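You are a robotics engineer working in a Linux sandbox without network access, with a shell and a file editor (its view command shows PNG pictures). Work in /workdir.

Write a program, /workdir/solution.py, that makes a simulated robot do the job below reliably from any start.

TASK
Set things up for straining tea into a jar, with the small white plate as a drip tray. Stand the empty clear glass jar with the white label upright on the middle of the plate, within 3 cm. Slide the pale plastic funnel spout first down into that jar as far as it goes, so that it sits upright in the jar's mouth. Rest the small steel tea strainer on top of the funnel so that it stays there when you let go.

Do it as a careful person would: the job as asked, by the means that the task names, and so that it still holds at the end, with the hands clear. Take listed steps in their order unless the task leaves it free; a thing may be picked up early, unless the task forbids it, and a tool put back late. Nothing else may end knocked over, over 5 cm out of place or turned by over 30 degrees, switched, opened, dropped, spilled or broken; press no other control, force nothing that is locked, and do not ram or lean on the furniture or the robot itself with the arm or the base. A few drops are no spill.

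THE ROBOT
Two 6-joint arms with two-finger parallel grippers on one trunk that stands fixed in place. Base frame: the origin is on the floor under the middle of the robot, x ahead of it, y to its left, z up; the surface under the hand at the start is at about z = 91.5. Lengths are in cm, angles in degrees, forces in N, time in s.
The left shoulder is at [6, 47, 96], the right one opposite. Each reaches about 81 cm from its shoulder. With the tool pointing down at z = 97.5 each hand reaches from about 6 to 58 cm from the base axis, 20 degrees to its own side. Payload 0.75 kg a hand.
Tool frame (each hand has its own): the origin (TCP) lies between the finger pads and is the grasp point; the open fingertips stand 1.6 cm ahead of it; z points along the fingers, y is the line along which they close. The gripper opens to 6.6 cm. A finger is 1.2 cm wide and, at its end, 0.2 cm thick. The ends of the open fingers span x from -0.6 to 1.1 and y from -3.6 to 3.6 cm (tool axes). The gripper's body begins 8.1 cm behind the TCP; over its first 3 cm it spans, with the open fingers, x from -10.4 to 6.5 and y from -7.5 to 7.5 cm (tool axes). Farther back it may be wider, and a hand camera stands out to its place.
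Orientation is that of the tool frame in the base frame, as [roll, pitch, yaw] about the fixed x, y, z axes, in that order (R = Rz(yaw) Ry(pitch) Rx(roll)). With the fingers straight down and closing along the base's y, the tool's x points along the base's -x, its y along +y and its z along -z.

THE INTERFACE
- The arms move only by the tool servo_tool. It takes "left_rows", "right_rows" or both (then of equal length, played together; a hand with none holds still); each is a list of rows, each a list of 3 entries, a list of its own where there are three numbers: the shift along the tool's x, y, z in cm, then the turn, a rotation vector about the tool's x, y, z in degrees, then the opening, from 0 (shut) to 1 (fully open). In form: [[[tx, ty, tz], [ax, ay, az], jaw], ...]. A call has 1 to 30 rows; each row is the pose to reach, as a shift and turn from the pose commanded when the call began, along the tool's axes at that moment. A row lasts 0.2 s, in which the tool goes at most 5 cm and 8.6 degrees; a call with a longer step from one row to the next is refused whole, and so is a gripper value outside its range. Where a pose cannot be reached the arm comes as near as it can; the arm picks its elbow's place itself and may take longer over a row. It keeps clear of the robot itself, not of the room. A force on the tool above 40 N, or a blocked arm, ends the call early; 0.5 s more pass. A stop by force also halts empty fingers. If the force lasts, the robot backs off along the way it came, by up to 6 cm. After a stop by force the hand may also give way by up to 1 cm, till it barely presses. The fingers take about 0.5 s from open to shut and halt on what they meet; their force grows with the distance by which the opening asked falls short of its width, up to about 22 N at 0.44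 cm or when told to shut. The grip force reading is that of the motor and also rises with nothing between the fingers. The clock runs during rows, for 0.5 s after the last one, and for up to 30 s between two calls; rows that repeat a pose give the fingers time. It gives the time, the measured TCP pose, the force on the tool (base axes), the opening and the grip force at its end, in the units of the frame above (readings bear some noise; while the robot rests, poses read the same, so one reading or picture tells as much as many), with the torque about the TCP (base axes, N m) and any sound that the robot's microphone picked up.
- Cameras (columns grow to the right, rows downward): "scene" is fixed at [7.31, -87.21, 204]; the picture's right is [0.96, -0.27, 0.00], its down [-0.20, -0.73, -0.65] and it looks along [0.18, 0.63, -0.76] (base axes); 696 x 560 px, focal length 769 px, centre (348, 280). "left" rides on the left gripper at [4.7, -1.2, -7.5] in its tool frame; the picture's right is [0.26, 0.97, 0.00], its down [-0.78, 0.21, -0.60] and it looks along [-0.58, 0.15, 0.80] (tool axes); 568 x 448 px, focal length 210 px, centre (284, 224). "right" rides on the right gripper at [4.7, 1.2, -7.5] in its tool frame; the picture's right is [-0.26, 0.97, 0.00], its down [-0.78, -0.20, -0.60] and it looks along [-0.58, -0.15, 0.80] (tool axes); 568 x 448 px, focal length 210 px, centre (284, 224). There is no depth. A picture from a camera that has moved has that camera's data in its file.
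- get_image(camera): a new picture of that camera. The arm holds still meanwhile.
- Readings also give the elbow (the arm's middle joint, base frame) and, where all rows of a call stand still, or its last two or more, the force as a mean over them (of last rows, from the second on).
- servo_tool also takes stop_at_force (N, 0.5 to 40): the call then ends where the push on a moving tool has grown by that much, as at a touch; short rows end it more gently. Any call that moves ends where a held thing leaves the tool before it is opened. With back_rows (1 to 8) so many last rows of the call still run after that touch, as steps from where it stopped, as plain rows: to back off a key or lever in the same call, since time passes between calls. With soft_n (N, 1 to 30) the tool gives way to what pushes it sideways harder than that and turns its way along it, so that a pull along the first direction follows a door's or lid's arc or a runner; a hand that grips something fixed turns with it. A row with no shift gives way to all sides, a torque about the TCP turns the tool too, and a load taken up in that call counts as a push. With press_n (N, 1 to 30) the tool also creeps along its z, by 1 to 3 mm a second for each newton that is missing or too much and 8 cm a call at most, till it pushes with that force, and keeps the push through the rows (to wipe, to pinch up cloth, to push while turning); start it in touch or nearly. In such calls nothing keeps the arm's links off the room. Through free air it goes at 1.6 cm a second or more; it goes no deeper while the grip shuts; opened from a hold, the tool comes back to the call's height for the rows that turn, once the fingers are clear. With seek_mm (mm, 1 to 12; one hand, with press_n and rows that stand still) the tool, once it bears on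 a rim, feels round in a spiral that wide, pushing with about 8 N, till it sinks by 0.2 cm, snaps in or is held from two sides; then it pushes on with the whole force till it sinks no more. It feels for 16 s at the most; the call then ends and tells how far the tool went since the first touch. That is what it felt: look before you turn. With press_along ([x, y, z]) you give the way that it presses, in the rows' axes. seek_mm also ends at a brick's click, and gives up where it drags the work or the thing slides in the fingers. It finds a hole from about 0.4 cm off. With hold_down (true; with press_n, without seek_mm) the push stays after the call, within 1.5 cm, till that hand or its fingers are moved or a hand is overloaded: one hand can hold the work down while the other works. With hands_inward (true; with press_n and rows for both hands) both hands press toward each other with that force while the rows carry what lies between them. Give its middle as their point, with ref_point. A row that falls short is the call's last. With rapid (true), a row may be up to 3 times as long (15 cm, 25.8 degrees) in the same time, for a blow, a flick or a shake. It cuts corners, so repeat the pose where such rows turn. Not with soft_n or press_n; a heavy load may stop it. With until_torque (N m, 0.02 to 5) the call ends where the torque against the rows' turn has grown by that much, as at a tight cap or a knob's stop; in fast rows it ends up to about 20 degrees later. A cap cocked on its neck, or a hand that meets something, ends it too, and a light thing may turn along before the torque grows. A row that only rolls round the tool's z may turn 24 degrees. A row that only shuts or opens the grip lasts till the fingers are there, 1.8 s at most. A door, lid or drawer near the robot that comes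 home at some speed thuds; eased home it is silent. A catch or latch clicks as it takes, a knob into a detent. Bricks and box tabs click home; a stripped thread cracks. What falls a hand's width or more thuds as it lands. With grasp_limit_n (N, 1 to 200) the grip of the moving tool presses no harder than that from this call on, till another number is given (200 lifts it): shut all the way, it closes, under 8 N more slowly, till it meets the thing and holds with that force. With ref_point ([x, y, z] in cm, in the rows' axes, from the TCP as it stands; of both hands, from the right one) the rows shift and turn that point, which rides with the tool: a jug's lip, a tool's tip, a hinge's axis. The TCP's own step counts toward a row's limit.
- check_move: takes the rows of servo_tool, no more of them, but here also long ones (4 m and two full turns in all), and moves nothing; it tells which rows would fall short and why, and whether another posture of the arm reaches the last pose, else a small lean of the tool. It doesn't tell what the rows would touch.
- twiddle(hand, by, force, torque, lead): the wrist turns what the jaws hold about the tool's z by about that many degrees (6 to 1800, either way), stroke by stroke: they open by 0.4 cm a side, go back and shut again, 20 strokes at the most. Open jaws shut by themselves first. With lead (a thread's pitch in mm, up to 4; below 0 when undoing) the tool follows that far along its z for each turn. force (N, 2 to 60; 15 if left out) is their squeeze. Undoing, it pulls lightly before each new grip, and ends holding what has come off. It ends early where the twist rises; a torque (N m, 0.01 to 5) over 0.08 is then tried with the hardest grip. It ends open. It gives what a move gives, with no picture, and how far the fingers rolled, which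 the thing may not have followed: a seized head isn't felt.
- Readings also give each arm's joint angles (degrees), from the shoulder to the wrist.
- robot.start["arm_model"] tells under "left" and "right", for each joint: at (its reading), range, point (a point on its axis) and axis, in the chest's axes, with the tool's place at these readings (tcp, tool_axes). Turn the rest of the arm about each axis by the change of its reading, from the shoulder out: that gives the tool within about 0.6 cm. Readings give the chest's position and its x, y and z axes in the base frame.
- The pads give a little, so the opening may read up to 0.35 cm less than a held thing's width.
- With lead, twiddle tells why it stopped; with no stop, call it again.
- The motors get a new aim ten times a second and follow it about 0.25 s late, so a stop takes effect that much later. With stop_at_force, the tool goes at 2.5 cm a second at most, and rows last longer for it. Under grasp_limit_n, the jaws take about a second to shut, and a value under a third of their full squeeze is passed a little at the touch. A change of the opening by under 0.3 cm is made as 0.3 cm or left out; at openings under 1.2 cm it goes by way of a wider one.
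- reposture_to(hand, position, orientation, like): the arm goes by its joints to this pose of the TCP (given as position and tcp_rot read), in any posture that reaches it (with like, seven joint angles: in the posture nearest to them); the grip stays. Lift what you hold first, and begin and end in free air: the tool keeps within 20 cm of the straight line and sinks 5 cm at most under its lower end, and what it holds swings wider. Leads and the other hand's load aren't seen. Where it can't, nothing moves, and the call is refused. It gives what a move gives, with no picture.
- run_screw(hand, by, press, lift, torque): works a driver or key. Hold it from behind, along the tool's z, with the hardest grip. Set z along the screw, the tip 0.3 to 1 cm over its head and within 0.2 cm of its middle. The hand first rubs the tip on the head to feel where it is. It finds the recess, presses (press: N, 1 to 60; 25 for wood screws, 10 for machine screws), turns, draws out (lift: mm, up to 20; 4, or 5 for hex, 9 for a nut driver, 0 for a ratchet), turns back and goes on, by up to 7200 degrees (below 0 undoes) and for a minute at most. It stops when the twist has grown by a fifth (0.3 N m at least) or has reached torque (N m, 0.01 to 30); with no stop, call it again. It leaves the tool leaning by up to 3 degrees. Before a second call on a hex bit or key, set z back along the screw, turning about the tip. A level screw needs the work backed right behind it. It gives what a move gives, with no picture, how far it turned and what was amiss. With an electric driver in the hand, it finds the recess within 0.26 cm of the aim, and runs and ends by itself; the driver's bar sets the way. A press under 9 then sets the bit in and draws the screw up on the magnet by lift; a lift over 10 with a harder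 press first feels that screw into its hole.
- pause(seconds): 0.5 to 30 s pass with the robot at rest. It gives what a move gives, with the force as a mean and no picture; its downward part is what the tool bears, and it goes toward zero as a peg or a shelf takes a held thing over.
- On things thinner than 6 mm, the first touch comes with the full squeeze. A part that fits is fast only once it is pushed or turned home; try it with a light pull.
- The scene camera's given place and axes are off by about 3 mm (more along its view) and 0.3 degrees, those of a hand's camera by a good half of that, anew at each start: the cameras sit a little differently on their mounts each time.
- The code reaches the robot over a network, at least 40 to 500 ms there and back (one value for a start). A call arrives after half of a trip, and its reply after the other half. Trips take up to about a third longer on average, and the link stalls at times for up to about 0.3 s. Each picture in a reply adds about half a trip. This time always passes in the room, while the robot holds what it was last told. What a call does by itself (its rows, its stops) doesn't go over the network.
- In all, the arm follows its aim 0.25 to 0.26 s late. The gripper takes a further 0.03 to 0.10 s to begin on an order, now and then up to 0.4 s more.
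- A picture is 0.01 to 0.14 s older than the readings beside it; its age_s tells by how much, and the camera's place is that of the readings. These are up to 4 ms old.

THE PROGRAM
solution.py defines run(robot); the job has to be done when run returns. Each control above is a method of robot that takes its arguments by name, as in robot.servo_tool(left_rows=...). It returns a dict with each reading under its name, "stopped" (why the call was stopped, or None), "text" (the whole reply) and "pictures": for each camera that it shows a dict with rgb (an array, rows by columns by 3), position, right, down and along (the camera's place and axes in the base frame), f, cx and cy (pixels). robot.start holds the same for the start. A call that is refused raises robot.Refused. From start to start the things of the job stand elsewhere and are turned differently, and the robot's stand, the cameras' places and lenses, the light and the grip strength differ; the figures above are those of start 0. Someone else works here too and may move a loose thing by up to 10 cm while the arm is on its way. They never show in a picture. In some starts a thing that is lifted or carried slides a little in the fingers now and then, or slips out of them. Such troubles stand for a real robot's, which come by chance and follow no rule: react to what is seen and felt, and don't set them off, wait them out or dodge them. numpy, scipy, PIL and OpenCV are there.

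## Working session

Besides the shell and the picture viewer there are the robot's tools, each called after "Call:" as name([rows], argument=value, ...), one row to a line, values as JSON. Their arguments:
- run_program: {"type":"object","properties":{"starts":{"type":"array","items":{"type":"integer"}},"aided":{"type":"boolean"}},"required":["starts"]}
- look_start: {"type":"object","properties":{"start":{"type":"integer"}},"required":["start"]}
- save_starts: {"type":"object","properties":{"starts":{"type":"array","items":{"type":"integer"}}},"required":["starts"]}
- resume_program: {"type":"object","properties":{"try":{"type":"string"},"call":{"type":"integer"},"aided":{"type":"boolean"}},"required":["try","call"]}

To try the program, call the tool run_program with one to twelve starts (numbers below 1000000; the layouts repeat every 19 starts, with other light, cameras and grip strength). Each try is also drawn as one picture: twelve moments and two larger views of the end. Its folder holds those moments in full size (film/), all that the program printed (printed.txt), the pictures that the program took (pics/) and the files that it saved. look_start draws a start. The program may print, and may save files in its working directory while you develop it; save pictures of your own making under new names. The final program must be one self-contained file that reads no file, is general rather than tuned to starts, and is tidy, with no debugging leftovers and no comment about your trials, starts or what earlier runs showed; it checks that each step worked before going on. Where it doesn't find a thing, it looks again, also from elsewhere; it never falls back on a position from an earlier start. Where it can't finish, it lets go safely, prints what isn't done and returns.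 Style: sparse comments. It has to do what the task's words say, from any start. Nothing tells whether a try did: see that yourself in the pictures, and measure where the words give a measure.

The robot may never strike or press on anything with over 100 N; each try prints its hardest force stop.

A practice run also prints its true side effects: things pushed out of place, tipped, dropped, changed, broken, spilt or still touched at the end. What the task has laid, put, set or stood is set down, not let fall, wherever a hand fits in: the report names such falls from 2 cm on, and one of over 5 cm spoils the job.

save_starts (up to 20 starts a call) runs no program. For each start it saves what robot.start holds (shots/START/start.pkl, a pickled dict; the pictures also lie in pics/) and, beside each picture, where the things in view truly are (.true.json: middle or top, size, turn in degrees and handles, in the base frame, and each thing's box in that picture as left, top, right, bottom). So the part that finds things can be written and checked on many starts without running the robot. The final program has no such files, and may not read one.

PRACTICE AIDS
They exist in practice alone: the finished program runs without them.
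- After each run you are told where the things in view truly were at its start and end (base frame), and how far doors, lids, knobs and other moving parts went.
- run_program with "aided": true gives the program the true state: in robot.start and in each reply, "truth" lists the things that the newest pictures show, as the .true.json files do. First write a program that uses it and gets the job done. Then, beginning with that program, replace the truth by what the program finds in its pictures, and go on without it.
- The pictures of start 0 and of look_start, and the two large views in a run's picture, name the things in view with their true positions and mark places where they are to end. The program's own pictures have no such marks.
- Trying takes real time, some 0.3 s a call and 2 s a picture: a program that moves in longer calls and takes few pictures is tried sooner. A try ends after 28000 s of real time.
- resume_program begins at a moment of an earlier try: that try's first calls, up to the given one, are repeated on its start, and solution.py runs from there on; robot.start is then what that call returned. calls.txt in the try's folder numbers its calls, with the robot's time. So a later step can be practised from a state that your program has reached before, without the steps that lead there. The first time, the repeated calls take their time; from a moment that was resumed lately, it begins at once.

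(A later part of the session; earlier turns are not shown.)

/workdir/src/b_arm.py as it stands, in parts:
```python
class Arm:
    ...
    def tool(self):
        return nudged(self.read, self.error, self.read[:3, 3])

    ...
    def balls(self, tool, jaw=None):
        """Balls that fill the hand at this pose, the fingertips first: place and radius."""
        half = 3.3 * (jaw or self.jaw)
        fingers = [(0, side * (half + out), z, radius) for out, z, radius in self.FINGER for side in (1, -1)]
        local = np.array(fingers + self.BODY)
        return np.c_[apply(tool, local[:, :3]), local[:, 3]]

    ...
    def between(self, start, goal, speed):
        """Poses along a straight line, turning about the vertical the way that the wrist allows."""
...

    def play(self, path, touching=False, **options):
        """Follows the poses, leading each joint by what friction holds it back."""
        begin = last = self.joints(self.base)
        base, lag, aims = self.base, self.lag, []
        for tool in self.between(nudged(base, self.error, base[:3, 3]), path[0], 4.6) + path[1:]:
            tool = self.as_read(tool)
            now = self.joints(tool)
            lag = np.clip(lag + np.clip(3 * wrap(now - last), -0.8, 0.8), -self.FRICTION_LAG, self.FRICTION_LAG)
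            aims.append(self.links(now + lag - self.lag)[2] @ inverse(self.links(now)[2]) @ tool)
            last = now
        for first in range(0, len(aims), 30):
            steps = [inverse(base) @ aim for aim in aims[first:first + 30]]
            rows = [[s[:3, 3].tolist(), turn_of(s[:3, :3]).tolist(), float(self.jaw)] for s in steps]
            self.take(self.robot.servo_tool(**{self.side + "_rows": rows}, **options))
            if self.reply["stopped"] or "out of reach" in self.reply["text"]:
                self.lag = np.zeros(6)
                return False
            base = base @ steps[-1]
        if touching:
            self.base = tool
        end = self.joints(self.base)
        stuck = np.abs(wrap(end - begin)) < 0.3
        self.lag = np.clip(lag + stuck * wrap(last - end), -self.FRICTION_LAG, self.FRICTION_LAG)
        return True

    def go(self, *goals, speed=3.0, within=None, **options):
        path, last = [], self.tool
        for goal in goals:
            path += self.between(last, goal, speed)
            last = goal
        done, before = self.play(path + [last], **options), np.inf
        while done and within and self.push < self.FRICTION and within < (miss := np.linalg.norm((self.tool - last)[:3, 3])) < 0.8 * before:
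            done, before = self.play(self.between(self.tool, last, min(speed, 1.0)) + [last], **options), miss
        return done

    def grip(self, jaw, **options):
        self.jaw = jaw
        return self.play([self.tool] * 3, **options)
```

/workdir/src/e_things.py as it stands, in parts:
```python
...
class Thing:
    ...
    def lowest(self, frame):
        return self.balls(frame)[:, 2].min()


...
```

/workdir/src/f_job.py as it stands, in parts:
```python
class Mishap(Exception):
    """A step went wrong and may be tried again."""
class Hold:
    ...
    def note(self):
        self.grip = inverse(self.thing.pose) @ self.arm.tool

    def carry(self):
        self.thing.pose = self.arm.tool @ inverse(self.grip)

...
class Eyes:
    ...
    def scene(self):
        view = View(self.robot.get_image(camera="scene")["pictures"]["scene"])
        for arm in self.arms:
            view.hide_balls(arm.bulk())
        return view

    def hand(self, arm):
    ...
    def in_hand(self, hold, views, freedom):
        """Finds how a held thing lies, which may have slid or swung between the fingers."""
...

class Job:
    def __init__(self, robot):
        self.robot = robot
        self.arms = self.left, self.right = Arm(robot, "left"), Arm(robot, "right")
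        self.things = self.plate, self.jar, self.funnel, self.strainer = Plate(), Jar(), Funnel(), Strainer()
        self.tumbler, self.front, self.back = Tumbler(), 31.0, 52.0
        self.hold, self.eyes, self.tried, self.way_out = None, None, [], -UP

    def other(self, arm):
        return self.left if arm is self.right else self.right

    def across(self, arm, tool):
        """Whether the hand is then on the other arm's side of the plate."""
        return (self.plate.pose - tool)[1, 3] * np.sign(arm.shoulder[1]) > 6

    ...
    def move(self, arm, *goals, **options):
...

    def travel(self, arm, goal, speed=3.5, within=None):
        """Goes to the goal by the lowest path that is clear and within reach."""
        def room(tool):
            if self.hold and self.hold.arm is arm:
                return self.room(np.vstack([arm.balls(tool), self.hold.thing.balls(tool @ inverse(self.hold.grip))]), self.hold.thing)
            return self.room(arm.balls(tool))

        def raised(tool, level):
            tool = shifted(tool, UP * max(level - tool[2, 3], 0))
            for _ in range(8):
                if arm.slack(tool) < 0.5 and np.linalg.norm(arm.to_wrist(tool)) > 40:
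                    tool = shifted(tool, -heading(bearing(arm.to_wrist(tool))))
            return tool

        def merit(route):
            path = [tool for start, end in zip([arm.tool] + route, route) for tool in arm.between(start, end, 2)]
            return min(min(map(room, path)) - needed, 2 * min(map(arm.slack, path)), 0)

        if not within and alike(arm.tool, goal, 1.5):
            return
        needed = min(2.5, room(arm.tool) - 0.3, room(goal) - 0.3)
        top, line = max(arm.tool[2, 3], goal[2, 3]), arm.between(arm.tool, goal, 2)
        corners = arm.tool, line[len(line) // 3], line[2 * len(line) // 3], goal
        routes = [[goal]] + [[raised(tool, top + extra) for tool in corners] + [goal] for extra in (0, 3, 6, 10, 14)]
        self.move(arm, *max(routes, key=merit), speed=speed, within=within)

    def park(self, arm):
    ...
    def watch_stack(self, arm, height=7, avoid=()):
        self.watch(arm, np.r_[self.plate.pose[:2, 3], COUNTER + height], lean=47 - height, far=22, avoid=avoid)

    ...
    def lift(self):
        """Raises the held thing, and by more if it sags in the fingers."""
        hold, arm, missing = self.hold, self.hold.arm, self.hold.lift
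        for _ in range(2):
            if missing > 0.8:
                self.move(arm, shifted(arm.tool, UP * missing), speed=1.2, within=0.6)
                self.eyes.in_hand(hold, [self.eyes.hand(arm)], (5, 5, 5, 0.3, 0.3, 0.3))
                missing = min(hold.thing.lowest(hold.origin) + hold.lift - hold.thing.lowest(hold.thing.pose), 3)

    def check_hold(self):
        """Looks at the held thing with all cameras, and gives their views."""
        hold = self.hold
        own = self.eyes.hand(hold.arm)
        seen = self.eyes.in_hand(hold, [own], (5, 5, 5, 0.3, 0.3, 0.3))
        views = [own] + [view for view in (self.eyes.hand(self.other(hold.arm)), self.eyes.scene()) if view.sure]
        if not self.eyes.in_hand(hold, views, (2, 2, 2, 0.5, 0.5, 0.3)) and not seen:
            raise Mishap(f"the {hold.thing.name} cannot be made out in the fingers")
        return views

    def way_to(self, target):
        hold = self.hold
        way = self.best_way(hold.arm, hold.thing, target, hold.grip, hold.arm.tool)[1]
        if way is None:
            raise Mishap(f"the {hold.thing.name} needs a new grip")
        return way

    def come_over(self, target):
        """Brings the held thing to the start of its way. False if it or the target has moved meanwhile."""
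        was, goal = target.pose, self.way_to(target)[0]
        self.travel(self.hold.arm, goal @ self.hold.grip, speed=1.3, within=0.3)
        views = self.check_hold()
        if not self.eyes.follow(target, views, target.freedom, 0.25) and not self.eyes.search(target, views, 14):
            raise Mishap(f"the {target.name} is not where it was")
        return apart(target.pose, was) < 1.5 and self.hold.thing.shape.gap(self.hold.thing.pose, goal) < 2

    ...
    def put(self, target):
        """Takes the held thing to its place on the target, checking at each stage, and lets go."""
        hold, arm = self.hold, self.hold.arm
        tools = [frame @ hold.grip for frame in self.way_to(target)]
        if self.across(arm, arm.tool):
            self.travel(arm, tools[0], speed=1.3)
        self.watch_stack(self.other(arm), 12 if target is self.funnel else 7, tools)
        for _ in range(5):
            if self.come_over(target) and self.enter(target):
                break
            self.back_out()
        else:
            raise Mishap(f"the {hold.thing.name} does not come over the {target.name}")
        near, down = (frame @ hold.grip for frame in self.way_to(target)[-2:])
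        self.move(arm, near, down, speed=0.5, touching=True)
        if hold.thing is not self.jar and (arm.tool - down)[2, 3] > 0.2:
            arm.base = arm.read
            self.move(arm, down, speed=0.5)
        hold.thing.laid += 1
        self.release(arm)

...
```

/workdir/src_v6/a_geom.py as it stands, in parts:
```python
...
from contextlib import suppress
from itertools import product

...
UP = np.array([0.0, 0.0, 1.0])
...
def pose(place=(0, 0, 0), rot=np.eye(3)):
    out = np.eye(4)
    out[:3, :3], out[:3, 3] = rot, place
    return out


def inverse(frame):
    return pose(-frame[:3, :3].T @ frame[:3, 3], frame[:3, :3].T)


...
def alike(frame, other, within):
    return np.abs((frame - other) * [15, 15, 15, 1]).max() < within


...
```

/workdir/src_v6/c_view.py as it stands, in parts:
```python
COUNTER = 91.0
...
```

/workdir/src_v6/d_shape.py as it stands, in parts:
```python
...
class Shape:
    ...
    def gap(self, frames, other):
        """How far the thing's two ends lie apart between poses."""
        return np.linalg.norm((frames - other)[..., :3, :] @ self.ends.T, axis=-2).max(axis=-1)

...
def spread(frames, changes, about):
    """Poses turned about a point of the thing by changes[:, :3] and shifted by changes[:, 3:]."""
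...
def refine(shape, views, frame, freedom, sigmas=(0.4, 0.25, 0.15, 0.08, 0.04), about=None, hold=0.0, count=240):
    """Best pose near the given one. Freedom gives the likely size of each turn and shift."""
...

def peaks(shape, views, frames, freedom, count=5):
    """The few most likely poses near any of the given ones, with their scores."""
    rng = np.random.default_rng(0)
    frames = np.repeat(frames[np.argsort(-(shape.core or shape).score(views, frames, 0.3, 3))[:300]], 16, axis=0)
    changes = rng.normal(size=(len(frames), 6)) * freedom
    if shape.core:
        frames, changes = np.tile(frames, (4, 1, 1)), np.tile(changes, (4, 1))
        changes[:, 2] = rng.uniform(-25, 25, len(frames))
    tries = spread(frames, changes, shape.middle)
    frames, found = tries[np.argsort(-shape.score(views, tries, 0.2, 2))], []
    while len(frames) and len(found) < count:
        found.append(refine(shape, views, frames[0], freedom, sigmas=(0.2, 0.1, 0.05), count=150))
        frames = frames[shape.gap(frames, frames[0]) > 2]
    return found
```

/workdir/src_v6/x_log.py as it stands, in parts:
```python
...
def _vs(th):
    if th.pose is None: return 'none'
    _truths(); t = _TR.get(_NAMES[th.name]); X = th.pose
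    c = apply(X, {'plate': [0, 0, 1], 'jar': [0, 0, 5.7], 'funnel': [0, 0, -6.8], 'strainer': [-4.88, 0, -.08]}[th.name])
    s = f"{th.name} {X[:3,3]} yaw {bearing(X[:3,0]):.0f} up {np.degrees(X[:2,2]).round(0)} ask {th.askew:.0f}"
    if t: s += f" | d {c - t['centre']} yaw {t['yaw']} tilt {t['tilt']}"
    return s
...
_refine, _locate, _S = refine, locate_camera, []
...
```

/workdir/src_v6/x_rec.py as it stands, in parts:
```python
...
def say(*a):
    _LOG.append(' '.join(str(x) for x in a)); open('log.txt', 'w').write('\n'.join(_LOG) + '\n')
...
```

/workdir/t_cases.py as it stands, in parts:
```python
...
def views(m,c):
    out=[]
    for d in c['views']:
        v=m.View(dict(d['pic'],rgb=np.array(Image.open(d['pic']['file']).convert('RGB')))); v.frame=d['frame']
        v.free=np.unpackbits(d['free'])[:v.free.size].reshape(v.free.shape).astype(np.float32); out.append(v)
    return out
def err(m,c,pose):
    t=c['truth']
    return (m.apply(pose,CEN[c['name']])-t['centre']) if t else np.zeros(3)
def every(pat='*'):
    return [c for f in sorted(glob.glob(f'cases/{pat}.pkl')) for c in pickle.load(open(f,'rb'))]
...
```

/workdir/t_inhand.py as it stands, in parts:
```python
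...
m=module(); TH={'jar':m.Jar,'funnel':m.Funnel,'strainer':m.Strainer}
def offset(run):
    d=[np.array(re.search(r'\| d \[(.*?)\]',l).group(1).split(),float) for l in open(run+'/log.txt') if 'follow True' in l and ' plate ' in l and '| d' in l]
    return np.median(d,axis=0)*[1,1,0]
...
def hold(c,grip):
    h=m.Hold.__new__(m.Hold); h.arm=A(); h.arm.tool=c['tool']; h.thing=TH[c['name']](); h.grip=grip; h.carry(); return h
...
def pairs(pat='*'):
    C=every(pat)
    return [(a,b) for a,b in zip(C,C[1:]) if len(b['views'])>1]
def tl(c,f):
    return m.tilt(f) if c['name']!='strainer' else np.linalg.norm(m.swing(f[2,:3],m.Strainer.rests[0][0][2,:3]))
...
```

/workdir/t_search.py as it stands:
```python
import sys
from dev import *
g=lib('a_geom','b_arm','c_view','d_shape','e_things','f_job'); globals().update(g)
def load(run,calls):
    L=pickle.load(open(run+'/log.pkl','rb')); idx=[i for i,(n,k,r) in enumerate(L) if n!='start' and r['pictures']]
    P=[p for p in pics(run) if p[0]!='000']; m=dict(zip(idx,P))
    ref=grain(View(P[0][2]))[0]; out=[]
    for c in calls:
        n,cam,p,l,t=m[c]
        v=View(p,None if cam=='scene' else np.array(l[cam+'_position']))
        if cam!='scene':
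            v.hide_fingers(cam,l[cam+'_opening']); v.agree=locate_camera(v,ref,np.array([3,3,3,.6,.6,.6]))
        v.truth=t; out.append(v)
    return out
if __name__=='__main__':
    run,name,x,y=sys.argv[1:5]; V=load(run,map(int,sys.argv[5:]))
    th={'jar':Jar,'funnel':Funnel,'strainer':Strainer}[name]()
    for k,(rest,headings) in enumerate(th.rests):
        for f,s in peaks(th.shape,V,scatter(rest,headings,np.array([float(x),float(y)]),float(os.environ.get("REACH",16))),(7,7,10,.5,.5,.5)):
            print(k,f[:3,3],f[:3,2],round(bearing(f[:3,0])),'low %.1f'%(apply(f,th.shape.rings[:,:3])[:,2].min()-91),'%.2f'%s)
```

```bash
cd /workdir; cat t_inhand.py src/x_log.py src/x_rec.py src/x_drop.py src/x_resume.py t_sum.py build.py; ls runs | tail -30
```

```text
from t_cases import *
import time,re
m=module(); TH={'jar':m.Jar,'funnel':m.Funnel,'strainer':m.Strainer}
def offset(run):
    d=[np.array(re.search(r'\| d \[(.*?)\]',l).group(1).split(),float) for l in open(run+'/log.txt') if 'follow True' in l and ' plate ' in l and '| d' in l]
    return np.median(d,axis=0)*[1,1,0]
class A: pass
def hold(c,grip):
    h=m.Hold.__new__(m.Hold); h.arm=A(); h.arm.tool=c['tool']; h.thing=TH[c['name']](); h.grip=grip; h.carry(); return h
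def new(h,views,n=6000,top=3):
    h.carry(); thing,about,rng=h.thing,h.grip[:3,3],np.random.default_rng(0)
    frame,score=m.refine(thing.shape,views,thing.pose,(4,4,4,.5,.5,.4),about=about,hold=0.004)
    swings=rng.uniform(-1,1,(n,1))*rng.choice([20,70,180],(n,1))*h.arm.tool[:3,1]
    changes=np.c_[swings,rng.uniform(0,1.5,(n,1))*-m.UP]+rng.normal(size=(n,6))*[7,7,7,.4,.4,.4]
    tries=m.spread(thing.pose,changes,about)
    tries=tries[np.argsort(-thing.shape.score(views,tries,.25,2))]; found=[]
    while len(found)<top:
        found.append(m.refine(thing.shape,views,tries[0],(5,5,5,.4,.4,.4),(.2,.1,.05),about,.004,150)); tries=tries[thing.shape.gap(tries,tries[0])>1.5]
    swung,better=max(found,key=lambda x:x[1])
    return frame,score,swung,better
def pairs(pat='*'):
    C=every(pat)
    return [(a,b) for a,b in zip(C,C[1:]) if len(b['views'])>1]
def tl(c,f):
    return m.tilt(f) if c['name']!='strainer' else np.linalg.norm(m.swing(f[2,:3],m.Strainer.rests[0][0][2,:3]))
if __name__=='__main__':
    rows=[]
    for a,c in pairs():
        V=views(m,c); o=offset(c['run']); t0=time.time()
        f,s,g,b=new(hold(c,a['grip']),V); dt=time.time()-t0
        e=[np.linalg.norm(err(m,c,x)-o) for x in (c['out'],f,g)]; t=[tl(c,x)-c['truth']['tilt'] for x in (c['out'],f,g)]
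        rows.append((c['name'],*e,*np.abs(t),s,b,dt))
        if max(e[1:])>0.8 or b>s+.08 or s<.25: print(c['run'][5:],c['call'],c['name'],len(V),'err',np.array(e),'tilt',np.round(t),'s %.2f wide %.2f'%(s,b),flush=True)
    for n in TH:
        r=np.array([x[1:] for x in rows if x[0]==n]); print(n,len(r),'median',np.median(r,axis=0),'p90',np.percentile(r,90,axis=0),'min score',np.sort(r[:,6])[:4])


import time as _time
_NAMES = {'plate': 'side plate', 'jar': 'glass jar', 'funnel': 'funnel', 'strainer': 'tea strainer'}
_TR, _REC = {}, [None]
def _truths():
    for n, k, r in _REC[0].log[_truths.at:]:
        for t in r.get('truth', []):
            if 'centre' in t: _TR[t['name']] = t
    _truths.at = len(_REC[0].log)
_truths.at = 0
def _vs(th):
    if th.pose is None: return 'none'
    _truths(); t = _TR.get(_NAMES[th.name]); X = th.pose
    c = apply(X, {'plate': [0, 0, 1], 'jar': [0, 0, 5.7], 'funnel': [0, 0, -6.8], 'strainer': [-4.88, 0, -.08]}[th.name])
    s = f"{th.name} {X[:3,3]} yaw {bearing(X[:3,0]):.0f} up {np.degrees(X[:2,2]).round(0)} ask {th.askew:.0f}"
    if t: s += f" | d {c - t['centre']} yaw {t['yaw']} tilt {t['tilt']}"
    return s
def _wrap(cls, name, after):
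    f = getattr(cls, name)
    def g(self, *a, **k):
        t0 = _time.process_time()
        try: r = f(self, *a, **k)
        except Mishap as e:
            if not getattr(e, 'said', 0): say('!! MISHAP in', name, e); e.said = 1
            raise
        after(self, r, _time.process_time() - t0, *a, **k); return r
    setattr(cls, name, g)
_refine, _locate, _S = refine, locate_camera, []
def refine(shape, views, frame, *a, **k):
    r = _refine(shape, views, frame, *a, **k); _S.append((round(float(r[1]), 2), np.array([shape.support(v, r[0][None], .1)[0] for v in views]))); return r
def locate_camera(view, *a):
    view.agree = _locate(view, *a); return view.agree
def _n(): return len(_REC[0].log) - 1
def _search(s, r, dt, th, views, *a, **k):
    b = sorted(_S, key=lambda x: -x[0]); _S.clear(); say(f'  search {r}', [x[0] for x in b[:6]], b[0][1], _vs(th), f'{dt:.0f}s')
def _follow(s, r, dt, th, views, *a, **k):
    say(f'  follow {r}', *_S[-1], _vs(th)); _S.clear()
def _inhand(s, r, dt, hold, views, *a):
    say(f'  in_hand {r}', *_S[-2], _S[-1][0], _vs(hold.thing)); _S.clear()
_wrap(Eyes, 'in_hand', _inhand); _wrap(Eyes, 'search', _search); _wrap(Eyes, 'follow', _follow)
_wrap(Eyes, 'hand', lambda s, r, dt, arm: say(f'  pic {_n()} {arm.side} {r.agree}', arm.error))
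def _go(arm, r, dt, *g, **k):
    rp = arm.reply; s = arm.side
    say(f"go {_n()} {s} t{rp['time']} n{len(g)}", arm.tool[:3, 3], 'err', arm.tool[:3, 3] - g[-1][:3, 3], f'slack {arm.slack(g[-1]):.1f}', 'F', np.round(rp[s + '_ft_force']), 'o', arm.opening, rp['stopped'] or '', rp.get('sound') or '')
_wrap(Arm, 'go', _go)
_wrap(Arm, 'grip', lambda arm, r, dt, jaw, **k: say('GRIP', _n(), arm.side, jaw, arm.opening, arm.reply[arm.side + '_grip_force']))
_wrap(Job, 'best_grip', lambda s, r, dt, th, *a, **k: s.hold or say('PLAN', th.name, *([r[1].side, r[2][:3, 3], 'z', (th.pose @ r[2])[:3, 2]] if r[1] else []), f'{r[0]:.1f} {dt:.0f}s'))
for _m in ('move', 'confirm', 'take', 'lift', 'put', 'find', 'check_hold', 'come_over', 'enter', 'review', 'advance', 'put_back'): _wrap(Job, _m, lambda *a, **k: None)
_run = run
def run(robot):
    robot = _REC[0] = Rec(robot)
    try: _run(robot)
    finally:
        robot.save(); _truths()
        for n in _NAMES.values():
            if n in _TR: say('END', n, _TR[n]['centre'], _TR[n]['tilt'])
        if _TR: print('tilts', [_TR[n]['tilt'] for n in _NAMES.values() if n in _TR])


import pickle
class Rec:
    def __init__(self, robot):
        self._r = robot; self.start = robot.start; self.Refused = robot.Refused; self.log = [('start', {}, robot.start)]
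    def __getattr__(self, n):
        f = getattr(self._r, n)
        def g(**k):
            r = f(**k); self.log.append((n, k, r)); return r
        return g
    def save(self):
        out = []
        for n, k, r in self.log:
            r = dict(r); r['pictures'] = {c: {a: b for a, b in p.items() if a != 'rgb'} for c, p in r.get('pictures', {}).items()}
            out.append((n, k, r))
        pickle.dump(out, open('log.pkl', 'wb'))
def truth(r, name):
    for t in r['truth']:
        if t['name'] == name and 'centre' in t: return t
def rep(tag, arm, goal=None):
    r = arm.reply; s = arm.side
    e = '' if goal is None else f"err {np.round(arm.tool[:3,3]-goal[:3,3],2)} {np.round(turn_of(arm.tool[:3,:3]@goal[:3,:3].T),1)} slack {arm.slack(goal):.1f}"
    say(tag, s, r['time'], r[s+'_position'], e, 'F', r[s+'_ft_force'], 'open', r[s+'_opening'], r[s+'_grip_force'], r['stopped'], [ (k,v) for k,v in r.items() if 'sound' in k or 'hear' in k])

_LOG = []
def say(*a):
    _LOG.append(' '.join(str(x) for x in a)); open('log.txt', 'w').write('\n'.join(_LOG) + '\n')
np.set_printoptions(precision=2, suppress=True, linewidth=200)


import os as _os
_START = int(_os.getcwd().rsplit('start', 1)[1]) if 'start' in _os.path.basename(_os.getcwd()) else 0
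_SC, _FR = _START // 1000, (_START % 1000) // 100
_JOB, _FIRED = [None], []
_init = Job.__init__
def _i(self, robot): _init(self, robot); _JOB[0] = self
Job.__init__ = _i
if _SC == 1:
    _ways = Strainer.ways
    def _w(self, top, arm):
        for c, w in _ways(self, top, arm):
            yield c, (w if self.laid else w[:2] + [w[2] @ pose([-0.75, 0, 0.25])])
    Strainer.ways = _w
_play = Arm.play
def _p(self, path, touching=False, **k):
    j = _JOB[0]; h = j and j.hold
    name = {2: 'jar', 3: 'funnel', 4: 'strainer'}.get(_SC)
    if h and h.arm is self and h.thing.name == name and not _FIRED and np.linalg.norm((path[-1] - self.tool)[:2, 3]) > 7:
        _FIRED.append(1)
        d = np.array([np.linalg.norm((p - path[0])[:2, 3]) for p in path]); n = max(int(np.argmax(d >= d[-1] * _FR / 9 - 1e-6)), 1)
        _play(self, path[:n + 1]); say('DROP', name, _FR, self.tool[:3, 3])
        self.jaw = .6; _play(self, [self.tool] * 3); self.jaw = 0; _play(self, [self.tool] * 4)
        return False
    return _play(self, path, touching, **k)
Arm.play = _p


_MODEL = {'left': {'at': [0.12, -17.34, 0.0, 83.45, -0.12, 114.24, 0.15], 'range': [[-175.0, 175.0], [-104.0, 70.0], [0.0, 0.0], [2.0, 178.0], [-175.0, 175.0], [-105.0, 126.0], [-175.0, 175.0]], 'point': [[6.0, 47.0, -4.81], [6.0, 47.0, 0.0], [6.0, 47.0, 0.0], [2.74, 47.01, 30.41], [21.03, 46.97, 38.51], [30.17, 46.95, 42.56], [30.11, 46.97, 32.09]], 'axis': [[0.0, 0.0, -1.0], [0.0021, 1.0, 0.0], [0.0, 0.0, 0.0], [0.0021, 1.0, 0.0], [-0.9143, 0.0019, -0.4049], [0.0012, 1.0, 0.0019], [0.0061, -0.0019, 1.0]], 'slides': [False, False, False, False, False, False, False], 'tcp': [30.06, 46.99, 22.59], 'tool_axes': [[-1.0, -0.0022, 0.0053], [-0.0022, 1.0, 0.0019], [-0.0053, 0.0019, -1.0]]}, 'right': {'at': [59.53, 11.72, 0.0, 48.77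, 0.0, 120.14, 59.35], 'range': [[-175.0, 175.0], [-104.0, 70.0], [0.0, 0.0], [2.0, 178.0], [-175.0, 175.0], [-105.0, 126.0], [-175.0, 175.0]], 'point': [[6.0, -47.0, -4.8], [6.0, -47.0, 0.0], [6.0, -47.0, 0.0], [12.05, -36.72, 28.17], [20.87, -21.72, 38.02], [25.28, -14.22, 42.94], [25.22, -14.32, 32.47]], 'axis': [[0.0, 0.0, 1.0], [-0.8619, 0.507, 0.0], [0.0, 0.0, 0.0], [-0.8619, 0.507, 0.0], [0.4412, 0.7501, 0.4926], [-0.8619, 0.507, 0.0], [-0.0056, -0.0095, -0.9999]], 'slides': [False, False, False, False, False, False, False], 'tcp': [25.18, -14.41, 22.97], 'tool_axes': [[-1.0, -0.0024, 0.0048], [-0.0024, 1.0, -0.0095], [-0.0048, -0.0095, -0.9999]]}}
_run2 = run
def run(robot):
    robot.start.setdefault('arm_model', _MODEL)
    robot.start.setdefault('chest position', [0.01, 0.0, 96.02])
    if 'left_position' not in robot.start or robot.start['left_position'] is None:
        robot.start.update({k: v for k, v in robot.pause(seconds=0.5).items() if k.startswith(('left', 'right'))})
    _run2(robot)
import sys,glob,re
for run in sorted(glob.glob('runs/'+sys.argv[1]+'_*')):
    try: T=open(run+'/log.txt').read().split('\n')
    except: print(run,'no log'); continue
    jt=[int(m.group(1)) for l in T if (m:=re.search(r'jar \[.*tilt (\d+)',l)) and ('follow' in l or 'search' in l)]
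    print(run, 'maxjar',max(jt,default=0), [l[13:60] for l in T if 'MISHAP' in l], 'F',sum('search False' in l or 'follow False' in l or 'in_hand False' in l for l in T), 'grips',[l.split()[4] for l in T if l.startswith('GRIP') and l.split()[3]=='0'])
import sys
open('/workdir/solution.py','w').write(''.join(open(f'/workdir/src/{p}.py').read() for p in sys.argv[1:]))
034_start128
034_start129
034_start130
034_start131
034_start132
034_start133
034_start134
035_start133
036_start133
037_start133
038_start133
039_start133
040_start133
041_start135
041_start136
041_start137
041_start138
041_start139
041_start140
041_start141
042_start135
043_start135
044_start135
045_start10
045_start116
045_start135
045_start17
045_start24
045_start28
045_start5
```

```bash
cd /workdir; cat t_cases.py t_replay.py; ls cases; cp -r src src_v7; cat t_own.py | head -40
```

```text
import pickle,glob,numpy as np,sys,types,cv2
from PIL import Image
cv2.setNumThreads(1)
np.set_printoptions(precision=2,suppress=True,linewidth=200)
def module(parts='a_geom b_arm c_view d_shape e_things f_job'):
    m=types.ModuleType('m'); exec('\n'.join(open(f'src/{p}.py').read() for p in parts.split()),m.__dict__); return m
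CEN={'jar':[0,0,5.7],'funnel':[0,0,-6.8],'strainer':[-4.88,0,-.08]}
def views(m,c):
    out=[]
    for d in c['views']:
        v=m.View(dict(d['pic'],rgb=np.array(Image.open(d['pic']['file']).convert('RGB')))); v.frame=d['frame']
        v.free=np.unpackbits(d['free'])[:v.free.size].reshape(v.free.shape).astype(np.float32); out.append(v)
    return out
def err(m,c,pose):
    t=c['truth']
    return (m.apply(pose,CEN[c['name']])-t['centre']) if t else np.zeros(3)
def every(pat='*'):
    return [c for f in sorted(glob.glob(f'cases/{pat}.pkl')) for c in pickle.load(open(f,'rb'))]
if __name__=='__main__':
    m=module()
    C=every(); print(len(C))
    for c in C:
        e=err(m,c,c['out'])
        if np.linalg.norm(e)>1.0 or not c['ok']: print(c['run'][5:],c['call'],c['name'],len(c['views']),c['ok'],e,c['truth']['tilt'],c['call']-c['truth']['call'],c['views'][0]['pic']['file'][-14:])
"""Replays a logged run offline with its own solution.py; saves the in_hand cases."""
import sys,pickle,glob,os,types,numpy as np,cv2
cv2.setNumThreads(1)
from PIL import Image
class Done(BaseException): pass
class Fake:
    class Refused(Exception): pass
    def __init__(s,run):
        s.L=pickle.load(open(run+'/log.pkl','rb')); s.i=0; s.start=s.L[0][2]
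        s.pics=[f for f in sorted(glob.glob(run+'/pics/*.png')) if not os.path.basename(f).startswith('000')]; s.p=0; s.truth={}
    def __getattr__(s,name):
        def f(**k):
            s.i+=1
            if s.i>=len(s.L): raise Done
            n,kk,r=s.L[s.i]
            if n!=name: print('diverged',s.i,n,name); raise Done
            for t in r.get('truth',[]):
                if 'centre' in t: s.truth[t['name']]=dict(t,call=s.i)
            if n=='get_image':
                c=k['camera']; fn=s.pics[s.p]; s.p+=1
                assert fn.endswith(c+'.png'),(fn,c)
                r=dict(r); r['pictures']={c:dict(r['pictures'][c],rgb=np.array(Image.open(fn).convert('RGB')),file=fn)}
            return r
        return f
def load(run):
    src=open(run+'/solution.py').read().split('\nimport pickle\nclass Rec')[0]
    m=types.ModuleType('m'); exec(src,m.__dict__); return m
NAMES={'plate':'side plate','jar':'glass jar','funnel':'funnel','strainer':'tea strainer'}
if __name__=='__main__':
    run=sys.argv[1]; m=load(run); rb=Fake(run); cases=[]
    vi=m.View.__init__
    def init(s,pic,*a,**k): vi(s,pic,*a,**k); s.pic={x:y for x,y in pic.items() if x!='rgb'}
    m.View.__init__=init
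    ih=m.Eyes.in_hand
    def in_hand(s,hold,views,freedom):
        grip=hold.grip; ok=ih(s,hold,views,freedom)
        cases.append(dict(run=run,call=rb.i,name=hold.thing.name,grip=grip,tool=hold.arm.tool,side=hold.arm.side,opening=hold.arm.opening,freedom=freedom,ok=ok,out=hold.thing.pose,first=m.inverse(hold.origin)@hold.taken_at,
            views=[dict(pic=v.pic,frame=v.frame,free=np.packbits(v.free>0.5)) for v in views],truth=rb.truth.get(NAMES[hold.thing.name])))
        return ok
    m.Eyes.in_hand=in_hand
    try: m.run(rb)
    except Done: pass
    os.makedirs('cases',exist_ok=True); pickle.dump(cases,open('cases/'+os.path.basename(run)+'.pkl','wb')); print(run,rb.i,len(rb.L),len(cases))
033_start40.pkl
033_start41.pkl
033_start42.pkl
033_start43.pkl
033_start44.pkl
033_start46.pkl
033_start47.pkl
045_start10.pkl
045_start116.pkl
045_start135.pkl
045_start17.pkl
045_start24.pkl
045_start28.pkl
045_start5.pkl
from t_search import *
def X_of(p,yaw,up):
    z=np.r_[np.radians(up),0]; z[2]=np.sqrt(1-z@z)
    return pose(p,turn(swing(UP,z))@turn(UP*yaw))
if __name__=='__main__':
    ims=[]
    for run,call,X in (('017_start1001',61,X_of([47.59,-18.05,116.53],-6,[-2,-5])),('017_start1001',69,X_of([42.47,-.52,108.25],-6,[2,-2])),('017_start1001',69,X_of([42.41,-.13,108.77],-5,[3,-13]))):
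        v=load('runs/'+run,[call])[0]
        print(FUNNEL.score([v],X[None],.1))
        ims.append(outline(v,FUNNEL,X,size=520,pad=1.2))
        Y,s=refine(FUNNEL,[v],X,(8,8,8,.6,.6,.6),hold=0.001); print(s,Y[:3,3],np.degrees(Y[:2,2]))
        ims.append(outline(v,FUNNEL,Y,size=520,pad=1.2))
    sheet(ims[::2]+ims[1::2],3)
```

```bash
cd /workdir; python3 - <<'E'
import re
p='src/d_shape.py'; s=open(p).read()
old=s[s.index("def peaks("):]
new='''def summits(shape, views, frames, freedom, count, **options):
    """The best few of the poses that differ from each other, refined, with their scores."""
    frames, found = frames[np.argsort(-shape.score(views, frames, 0.2, 2))], []
    while len(frames) and len(found) < count:
        found.append(refine(shape, views, frames[0], freedom, sigmas=(0.2, 0.1, 0.05), count=150, **options))
        frames = frames[shape.gap(frames, frames[0]) > 2]
    return found


def peaks(shape, views, frames, freedom):
    """The most likely poses near any of the given ones, with their scores."""
    rng = np.random.default_rng(0)
    frames = np.repeat(frames[np.argsort(-(shape.core or shape).score(views, frames, 0.3, 3))[:300]], 16, axis=0)
    changes = rng.normal(size=(len(frames), 6)) * freedom
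    if shape.core:
        frames, changes = np.tile(frames, (4, 1, 1)), np.tile(changes, (4, 1))
        changes[:, 2] = rng.uniform(-25, 25, len(frames))
    return summits(shape, views, spread(frames, changes, shape.middle), freedom, 5)
'''
open(p,'w').write(s.replace(old,new))
E
cat > t_inhand2.py <<'E'
from t_inhand import *
def new2(h,views,n=6000):
    h.carry(); thing,about,rng=h.thing,h.grip[:3,3],np.random.default_rng(0)
    frame,score=m.refine(thing.shape,views,thing.pose,(4,4,4,.5,.5,.4),about=about,hold=0.004)
    swings=rng.uniform(-1,1,(n,1))*rng.choice([20,70,180],(n,1))*h.arm.tool[:3,1]
    changes=np.c_[swings,rng.uniform(0,1.5,(n,1))*-m.UP]+rng.normal(size=(n,6))*[7,7,7,.4,.4,.4]
    swung,better=max(m.summits(thing.shape,views,m.spread(thing.pose,changes,about),(5,5,5,.4,.4,.4),3,about=about,hold=0.004),key=lambda x:x[1])
    return frame,score,swung,better
if __name__=='__main__':
    rows=[]; mode=sys.argv[1]
    for a,c in pairs():
        V=views(m,c); o=offset(c['run']); t0=time.time()
        if mode=='os': V=[V[0],V[-1]]
        f,s,g,b=new2(hold(c,a['grip']),V); dt=time.time()-t0
        win=b>max(1.2*s+.08,.18); r=g if win else f
        e=[np.linalg.norm(err(m,c,x)-o) for x in (c['out'],r,g)]; t=[tl(c,x)-c['truth']['tilt'] for x in (c['out'],r,g)]
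        rows.append((c['name'],*e,*np.abs(t),s,b,dt))
        if e[1]>0.8 or win or s<.25: print(c['run'][5:],c['call'],c['name'],len(V),'err',np.array(e),'tilt',np.round(t),'s %.2f wide %.2f'%(s,b),win,flush=True)
    for n in TH:
        r=np.array([x[1:] for x in rows if x[0]==n]); print(n,len(r),'median',np.median(r,axis=0),'p90',np.percentile(r,90,axis=0),'min score',np.sort(r[:,6])[:4])
E
export OMP_NUM_THREADS=1 OPENBLAS_NUM_THREADS=1
(python3 t_inhand2.py all > /tmp/all.txt 2>&1 &) ; python3 t_inhand2.py os > /tmp/os.txt 2>&1; sleep 60; cat /tmp/all.txt; echo; cat /tmp/os.txt
```

```text
033_start42 138 strainer 3 err [0.74 0.82 0.35] tilt [-3. -3.  3.] s 0.47 wide 0.45 False
045_start17 79 funnel 3 err [3.68 0.31 0.31] tilt [-27.   1.   1.] s 0.07 wide 1.02 True
045_start28 103 strainer 3 err [3.71 0.25 0.25] tilt [-42.  -0.  -0.] s -0.09 wide 0.26 True
jar 14 median [0.23 0.24 0.21 0.46 0.36 0.45 0.55 0.5  1.71] p90 [0.38 0.38 0.5  1.54 1.54 2.3  0.76 0.73 1.97] min score [0.38 0.39 0.41 0.43]
funnel 29 median [0.25 0.25 0.24 0.44 0.47 0.32 1.58 1.56 2.6 ] p90 [0.44 0.38 0.38 1.87 1.13 0.91 1.9  1.9  2.9 ] min score [0.07 1.05 1.09 1.14]
strainer 28 median [0.28 0.26 0.27 0.92 0.84 0.8  0.46 0.45 1.88] p90 [0.47 0.41 0.81 2.66 1.9  4.3  0.59 0.59 2.12] min score [-0.09  0.31  0.33  0.33]

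033_start42 105 funnel 2 err [0.15 0.52 0.52] tilt [-0. -0. -0.] s 0.50 wide 0.70 True
033_start42 171 strainer 2 err [0.42 0.81 0.94] tilt [-0. -3. -4.] s 0.39 wide 0.40 False
033_start42 175 strainer 2 err [0.27 0.94 0.96] tilt [ 2. -4. -4.] s 0.40 wide 0.40 False
045_start116 106 strainer 2 err [0.4  0.33 0.4 ] tilt [-2. -2.  2.] s 0.24 wide 0.26 False
045_start17 73 funnel 2 err [ 2.95  2.05 13.96] tilt [-21. -11.  79.] s 0.39 wide 0.50 False
045_start17 79 funnel 2 err [3.68 2.99 3.12] tilt [-27. -17.   6.] s 0.38 wide 0.52 False
045_start24 102 strainer 2 err [0.28 0.35 0.79] tilt [ 1. -2.  9.] s 0.22 wide 0.27 False
045_start28 103 strainer 2 err [3.71 4.52 0.9 ] tilt [-42. -41.   9.] s 0.03 wide 0.15 False
jar 14 median [0.23 0.23 0.23 0.46 0.5  0.6  0.51 0.51 1.11] p90 [0.38 0.5  0.41 1.54 0.82 0.86 0.65 0.61 1.53] min score [0.33 0.36 0.42 0.45]
funnel 29 median [0.25 0.32 0.32 0.44 0.59 0.48 0.94 0.94 1.76] p90 [0.44 0.65 0.61 1.87 2.08 2.14 1.27 1.27 2.17] min score [0.38 0.39 0.46 0.48]
strainer 28 median [0.28 0.34 0.63 0.92 1.61 2.21 0.31 0.33 1.16] p90 [0.47 0.8  0.91 2.66 3.16 4.78 0.42 0.41 1.65] min score [0.03 0.22 0.24 0.26]
```

```bash
cd /workdir; cat > t_inhand3.py <<'E'
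from t_inhand import *
def new3(h,views,n=6000):
    h.carry(); thing,about,rng=h.thing,h.grip[:3,3],np.random.default_rng(0)
    frame,score=m.refine(thing.shape,views,thing.pose,(4,4,4,.5,.5,.4),about=about,hold=0.004)
    swings=rng.uniform(-1,1,(n,1))*rng.choice([20,70,180],(n,1))*h.arm.tool[:3,1]
    changes=np.c_[swings,rng.uniform(0,1.5,(n,1))*-m.UP]+rng.normal(size=(n,6))*[7,7,7,.4,.4,.4]
    o=m.summits(thing.shape,views,m.spread(thing.pose,changes,about),(5,5,5,.4,.4,.4),3,about=about,hold=0.004)
    o=[x for x in o if m.COUNTER-1.5<thing.lowest(x[0])<thing.lowest(thing.pose)+1]
    swung,better=max(o,key=lambda x:x[1],default=(frame,0))
    return frame,score,swung,better
if __name__=='__main__':
    rows=[]; C=every(sys.argv[1])
    for c,nx in zip(C,C[1:]):
        if len(c['views'])>1 or len(nx['views'])>1: continue
        V=views(m,c); o=offset(c['run']); t0=time.time()
        f,s,g,b=new3(hold(c,c['grip']),V); dt=time.time()-t0
        win=b>max(1.2*s+.08,.18); r=g if win else f
        e=[np.linalg.norm(err(m,c,x)-o) for x in (c['out'],r,g)]; t=[tl(c,x)-c['truth']['tilt'] for x in (c['out'],r,g)]
        rows.append((c['name'],*e,*np.abs(t),s,b,dt))
        if max(e[:2])>0.8 or win or s<.1: print(c['run'][5:],c['call'],c['name'],len(V),c['truth']['tilt'],'err',np.array(e),'tilt',np.round(t),'s %.2f wide %.2f'%(s,b),win,flush=True)
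    for n in TH:
        r=np.array([x[1:] for x in rows if x[0]==n]); print(n,len(r),'median',np.median(r,axis=0),'p90',np.percentile(r,90,axis=0),'min score',np.sort(r[:,6])[:4])
E
export OMP_NUM_THREADS=1 OPENBLAS_NUM_THREADS=1
(python3 t_inhand3.py '033*' > /tmp/all.txt 2>&1 &) ; python3 t_inhand3.py '045*' > /tmp/os.txt 2>&1; sleep 15; cat /tmp/all.txt; echo; cat /tmp/os.txt
```

```text
033_start40 93 strainer 1 28 err [0.62 1.35 0.31] tilt [ -5. -19.   1.] s 0.09 wide 0.17 False
033_start46 36 jar 1 8 err [0.36 0.91 1.07] tilt [-0. -0.  2.] s 0.21 wide 0.19 False
jar 10 median [0.29 0.27 0.51 0.78 0.61 0.88 0.24 0.23 0.6 ] p90 [0.49 0.64 1.89 2.38 2.57 1.74 0.31 0.29 0.7 ] min score [0.21 0.22 0.23 0.23]
funnel 7 median [0.23 0.24 0.24 0.68 0.72 0.66 0.52 0.51 1.22] p90 [0.3  0.53 0.43 1.03 2.32 1.47 0.57 0.57 1.38] min score [0.42 0.45 0.47 0.52]
strainer 9 median [0.32 0.33 0.48 2.04 2.03 1.83 0.28 0.27 0.64] p90 [0.54 0.69 0.81 4.51 7.06 7.58 0.32 0.31 1.01] min score [0.09 0.24 0.26 0.28]

045_start17 67 funnel 1 6 err [2.6  1.97 2.71] tilt [ 7. -1. 11.] s 0.37 wide 0.49 False
jar 7 median [0.35 0.35 0.36 1.   1.04 0.99 0.27 0.2  0.79] p90 [0.48 0.48 1.14 1.49 1.54 2.45 0.29 0.27 1.17] min score [0.19 0.2  0.24 0.27]
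funnel 7 median [0.4  0.4  0.38 0.5  0.46 0.45 0.5  0.52 1.13] p90 [1.32 1.07 1.33 3.14 0.92 5.01 0.58 0.58 1.63] min score [0.37 0.44 0.49 0.5 ]
strainer 6 median [0.44 0.44 0.48 1.36 0.67 0.56 0.27 0.27 0.77] p90 [ 0.69  0.69  3.39  3.09  2.79 77.32  0.32  0.32  1.15] min score [0.24 0.26 0.27 0.27]
```

```bash
cd /workdir; python3 - <<'E'
p='src/f_job.py'; s=open(p).read()
def rep(a,b):
    global s
    assert s.count(a)==1,a
    s=s.replace(a,b)
old=s[s.index("    def in_hand("):s.index("class Job:")]
rep(old,'''    def in_hand(self, hold, views):
        """Finds how a held thing lies, which may have slid or swung between the fingers. One view can mistake it for its mirror image."""
        hold.carry()
        thing, about, rng, count = hold.thing, hold.grip[:3, 3], np.random.default_rng(0), 6000
        frame, score = refine(thing.shape, views, thing.pose, (4, 4, 4, 0.5, 0.5, 0.4), about=about, hold=0.004)
        swings = rng.uniform(-1, 1, (count, 1)) * rng.choice([20, 70, 180], (count, 1)) * hold.arm.tool[:3, 1]
        slips = np.c_[swings, rng.uniform(-1.5, 0, (count, 1)) * UP] + rng.normal(size=(count, 6)) * [7, 7, 7, 0.4, 0.4, 0.4]
        needed = max(1.2 * score + 0.08, 0.18)
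        for slipped, better in summits(thing.shape, views, spread(thing.pose, slips, about), (5, 5, 5, 0.4, 0.4, 0.4), 3, about, 0.004):
            hangs = COUNTER - 1.5 < thing.lowest(slipped) < thing.lowest(thing.pose) + 1
            if (hangs or len(views) > 1) and better > max(needed, score):
                frame, score = slipped, better
        if score > 0.1:
            thing.pose = frame
            hold.note()
        return score > 0.1


''')
rep('''    def travel(self, arm, goal, speed=3.5, within=None):
        """Goes to the goal by the lowest path that is clear and within reach."""
''','''    def route(self, arm, goal):
        """The corners of the lowest path to the goal that is clear and within reach."""
''')
rep('''            path = [tool for start, end in zip([arm.tool] + route, route) for tool in arm.between(start, end, 2)]
''','''            path = arm.through(route, 2)
''')
rep('''        if not within and alike(arm.tool, goal, 1.5):
            return
        needed =''','''        needed =''')
rep('''        self.move(arm, *max(routes, key=merit), speed=speed, within=within)
''','''        return max(routes, key=merit)

    def travel(self, arm, goal, speed=3.5, within=None):
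        if within or not alike(arm.tool, goal, 1.5):
            self.move(arm, *self.route(arm, goal), speed=speed, within=within)
''')
rep("self.eyes.in_hand(hold, [self.eyes.hand(arm)], (5, 5, 5, 0.3, 0.3, 0.3))","self.eyes.in_hand(hold, [self.eyes.hand(arm)])")
old=s[s.index("        own = self.eyes.hand(hold.arm)"):s.index('''            raise Mishap(f"the {hold.thing.name} cannot be made out''')]
rep(old,'''        own, other, scene = self.eyes.hand(hold.arm), self.eyes.hand(self.other(hold.arm)), self.eyes.scene()
        views = [own, other, scene] if other.sure else [own, scene]
        if not self.eyes.in_hand(hold, views):
''')
rep('''    def come_over(self, target):
''','''    def come_near(self, target):
        """Carries the held thing as far as it cannot yet swing into the target."""
        def beside(tool):
            points = hold.thing.balls(tool @ inverse(hold.grip))[:, :2]
            return np.linalg.norm(points - target.pose[:2, 3], axis=1).min() > 6

        hold, arm = self.hold, self.hold.arm
        path = list(takewhile(beside, arm.through(self.route(arm, self.way_to(target)[0] @ hold.grip), 1.3)))
        if path:
            self.move(arm, *path, speed=1.4)

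    def come_over(self, target):
''')
rep('''        tools = [frame @ hold.grip for frame in self.way_to(target)]
        if self.across(arm, arm.tool):
            self.travel(arm, tools[0], speed=1.3)
        self.watch_stack(self.other(arm), 12 if target is self.funnel else 7, tools)
''','''        self.come_near(target)
        if self.across(arm, arm.tool):
            self.check_hold()
            self.travel(arm, self.way_to(target)[0] @ hold.grip, speed=1.3)
        tools = [arm.tool] + [frame @ hold.grip for frame in self.way_to(target)]
        self.watch_stack(self.other(arm), 12 if target is self.funnel else 7, tools)
        self.check_hold()
''')
open(p,'w').write(s)

p='src/d_shape.py'; s=open(p).read()
rep("def summits(shape, views, frames, freedom, count, **options):","def summits(shape, views, frames, freedom, count, about=None, hold=0.0):")
rep("freedom, sigmas=(0.2, 0.1, 0.05), count=150, **options))","freedom, (0.2, 0.1, 0.05), about, hold, count=150))")
open(p,'w').write(s)

p='src/b_arm.py'; s=open(p).read()
rep('''        path, last = [], self.tool
        for goal in goals:
            path += self.between(last, goal, speed)
            last = goal
        done, before = self.play(path + [last], **options), np.inf
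''','''        last = goals[-1]
        done, before = self.play(self.through(goals, speed) + [last], **options), np.inf
''')
rep('''    def play(self, path''','''    def through(self, goals, speed):
        return [tool for start, end in zip([self.tool, *goals], goals) for tool in self.between(start, end, speed)]

    def play(self, path''')
open(p,'w').write(s)

p='src/a_geom.py'; s=open(p).read()
rep("from itertools import product","from itertools import product, takewhile")
open(p,'w').write(s)

p='src/x_log.py'; s=open(p).read()
rep("say(f'  in_hand {r}', *_S[-2], _S[-1][0], _vs(hold.thing)); _S.clear()","say(f'  in_hand {r}', *_S[-4], [x[0] for x in _S[-3:]], _vs(hold.thing)); _S.clear()")
rep("'come_over', ","'come_over', 'come_near', ")
open(p,'w').write(s)
E
ls runs/045_start17/ runs/045_start17/film | head -40
```

```text
runs/045_start17/:
calls.txt
film
film.png
log.pkl
log.txt
pics
printed.txt
solution.py

runs/045_start17/film:
00_0s.png
01_14s.png
02_64s.png
03_78s.png
04_106s.png
05_124s.png
06_172s.png
07_197s.png
08_236s.png
09_283s.png
10_330s.png
11_343s.png
```

View /workdir/start0/pics/000_scene.png

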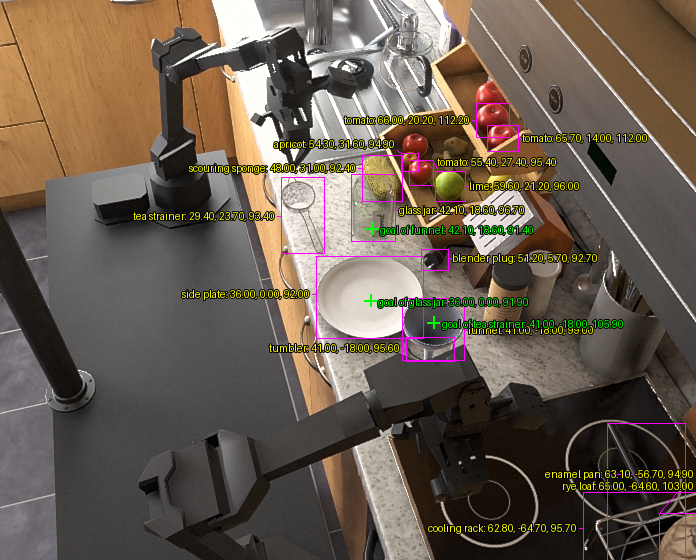

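```bash
cd /workdir; cat runs/*/printed.txt | grep -E "^(Trying|Stopping|Not done)" | sort | uniq -c | sort -rn | head -40; grep -l "funnel is not where" runs/*/printed.txt; head -c 1500 runs/041_start135/printed.txt
```

```text
     24 Trying again: the strainer is out of reach.
     19 Trying again: the jar slipped.
     16 Trying again: the jar is not where it was.
     15 Trying again: the strainer needs a new grip.
     13 Trying again: the funnel is out of reach.
     12 Trying again: the jar is out of reach.
     12 Not done: the strainer does not rest on the upright funnel.
     11 Trying again: the strainer is not where it was.
      8 Trying again: the right arm fell short.
      7 Trying again: the strainer slipped.
      7 Not done: the funnel does not sit upright in the jar.
      6 Trying again: the left arm fell short.
      6 Trying again: the jar cannot be moved under its load.
      5 Trying again: the funnel slipped.
      5 Trying again: stopped in row 13 (left hand): the force on the tool passed its limit at 40 N (the readings are from after the stop); the commanded pose is now the measured one.
      5 Not done: the jar does not stand on the middle of the plate.
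      4 Trying again: the funnel is not where it was.
      4 Trying again: stopped in row 12 (left hand): the force on the tool passed its limit at 40 N (the readings are from after the stop); the commanded pose is now the measured one.
      3 Trying again: the funnel needs a new grip.
      3 Stopping: the jar is out of reach.
      3 Stopping: the funnel is out of reach.
      2 Trying again: the strainer is nowhere to be seen.
      2 Trying again: the fingers missed the strainer.
      2 Trying again: the fingers met the jar too soon.
      2 Stopping: the strainer is out of reach.
      2 Not done: the strainer is not on the funnel.
      1 Trying again: the strainer cannot be made out in the fingers.
      1 Trying again: the jar needs a new grip.
      1 Trying again: stopped in row 2 (right hand): the arm was blocked.
      1 Trying again: stopped in row 2 (left hand): the force on the tool passed its limit at 40 N (the readings are from after the stop).
      1 Trying again: stopped in row 17 (left hand): the force on the tool passed its limit at 40 N (the readings are from after the stop); the commanded pose is now the measured one.
      1 Trying again: stopped in row 1 (left hand): the held thing left the tool; the commanded pose is now the measured one.
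      1 Stopping: the strainer is nowhere to be seen.
      1 Stopping: the left arm fell short.
      1 Stopping: the jar cannot be moved under its load.
      1 Stopping: row 1 steps farther than a row can; nothing moved.
      1 Not done: the jar is not on the plate.
      1 Not done: the funnel is not in the jar.
runs/015_start20/printed.txt
runs/017_start3604/printed.txt
runs/032_start3507/printed.txt
Trying again: the jar slipped.
Trying again: the jar slipped.
Trying again: the jar slipped.
```

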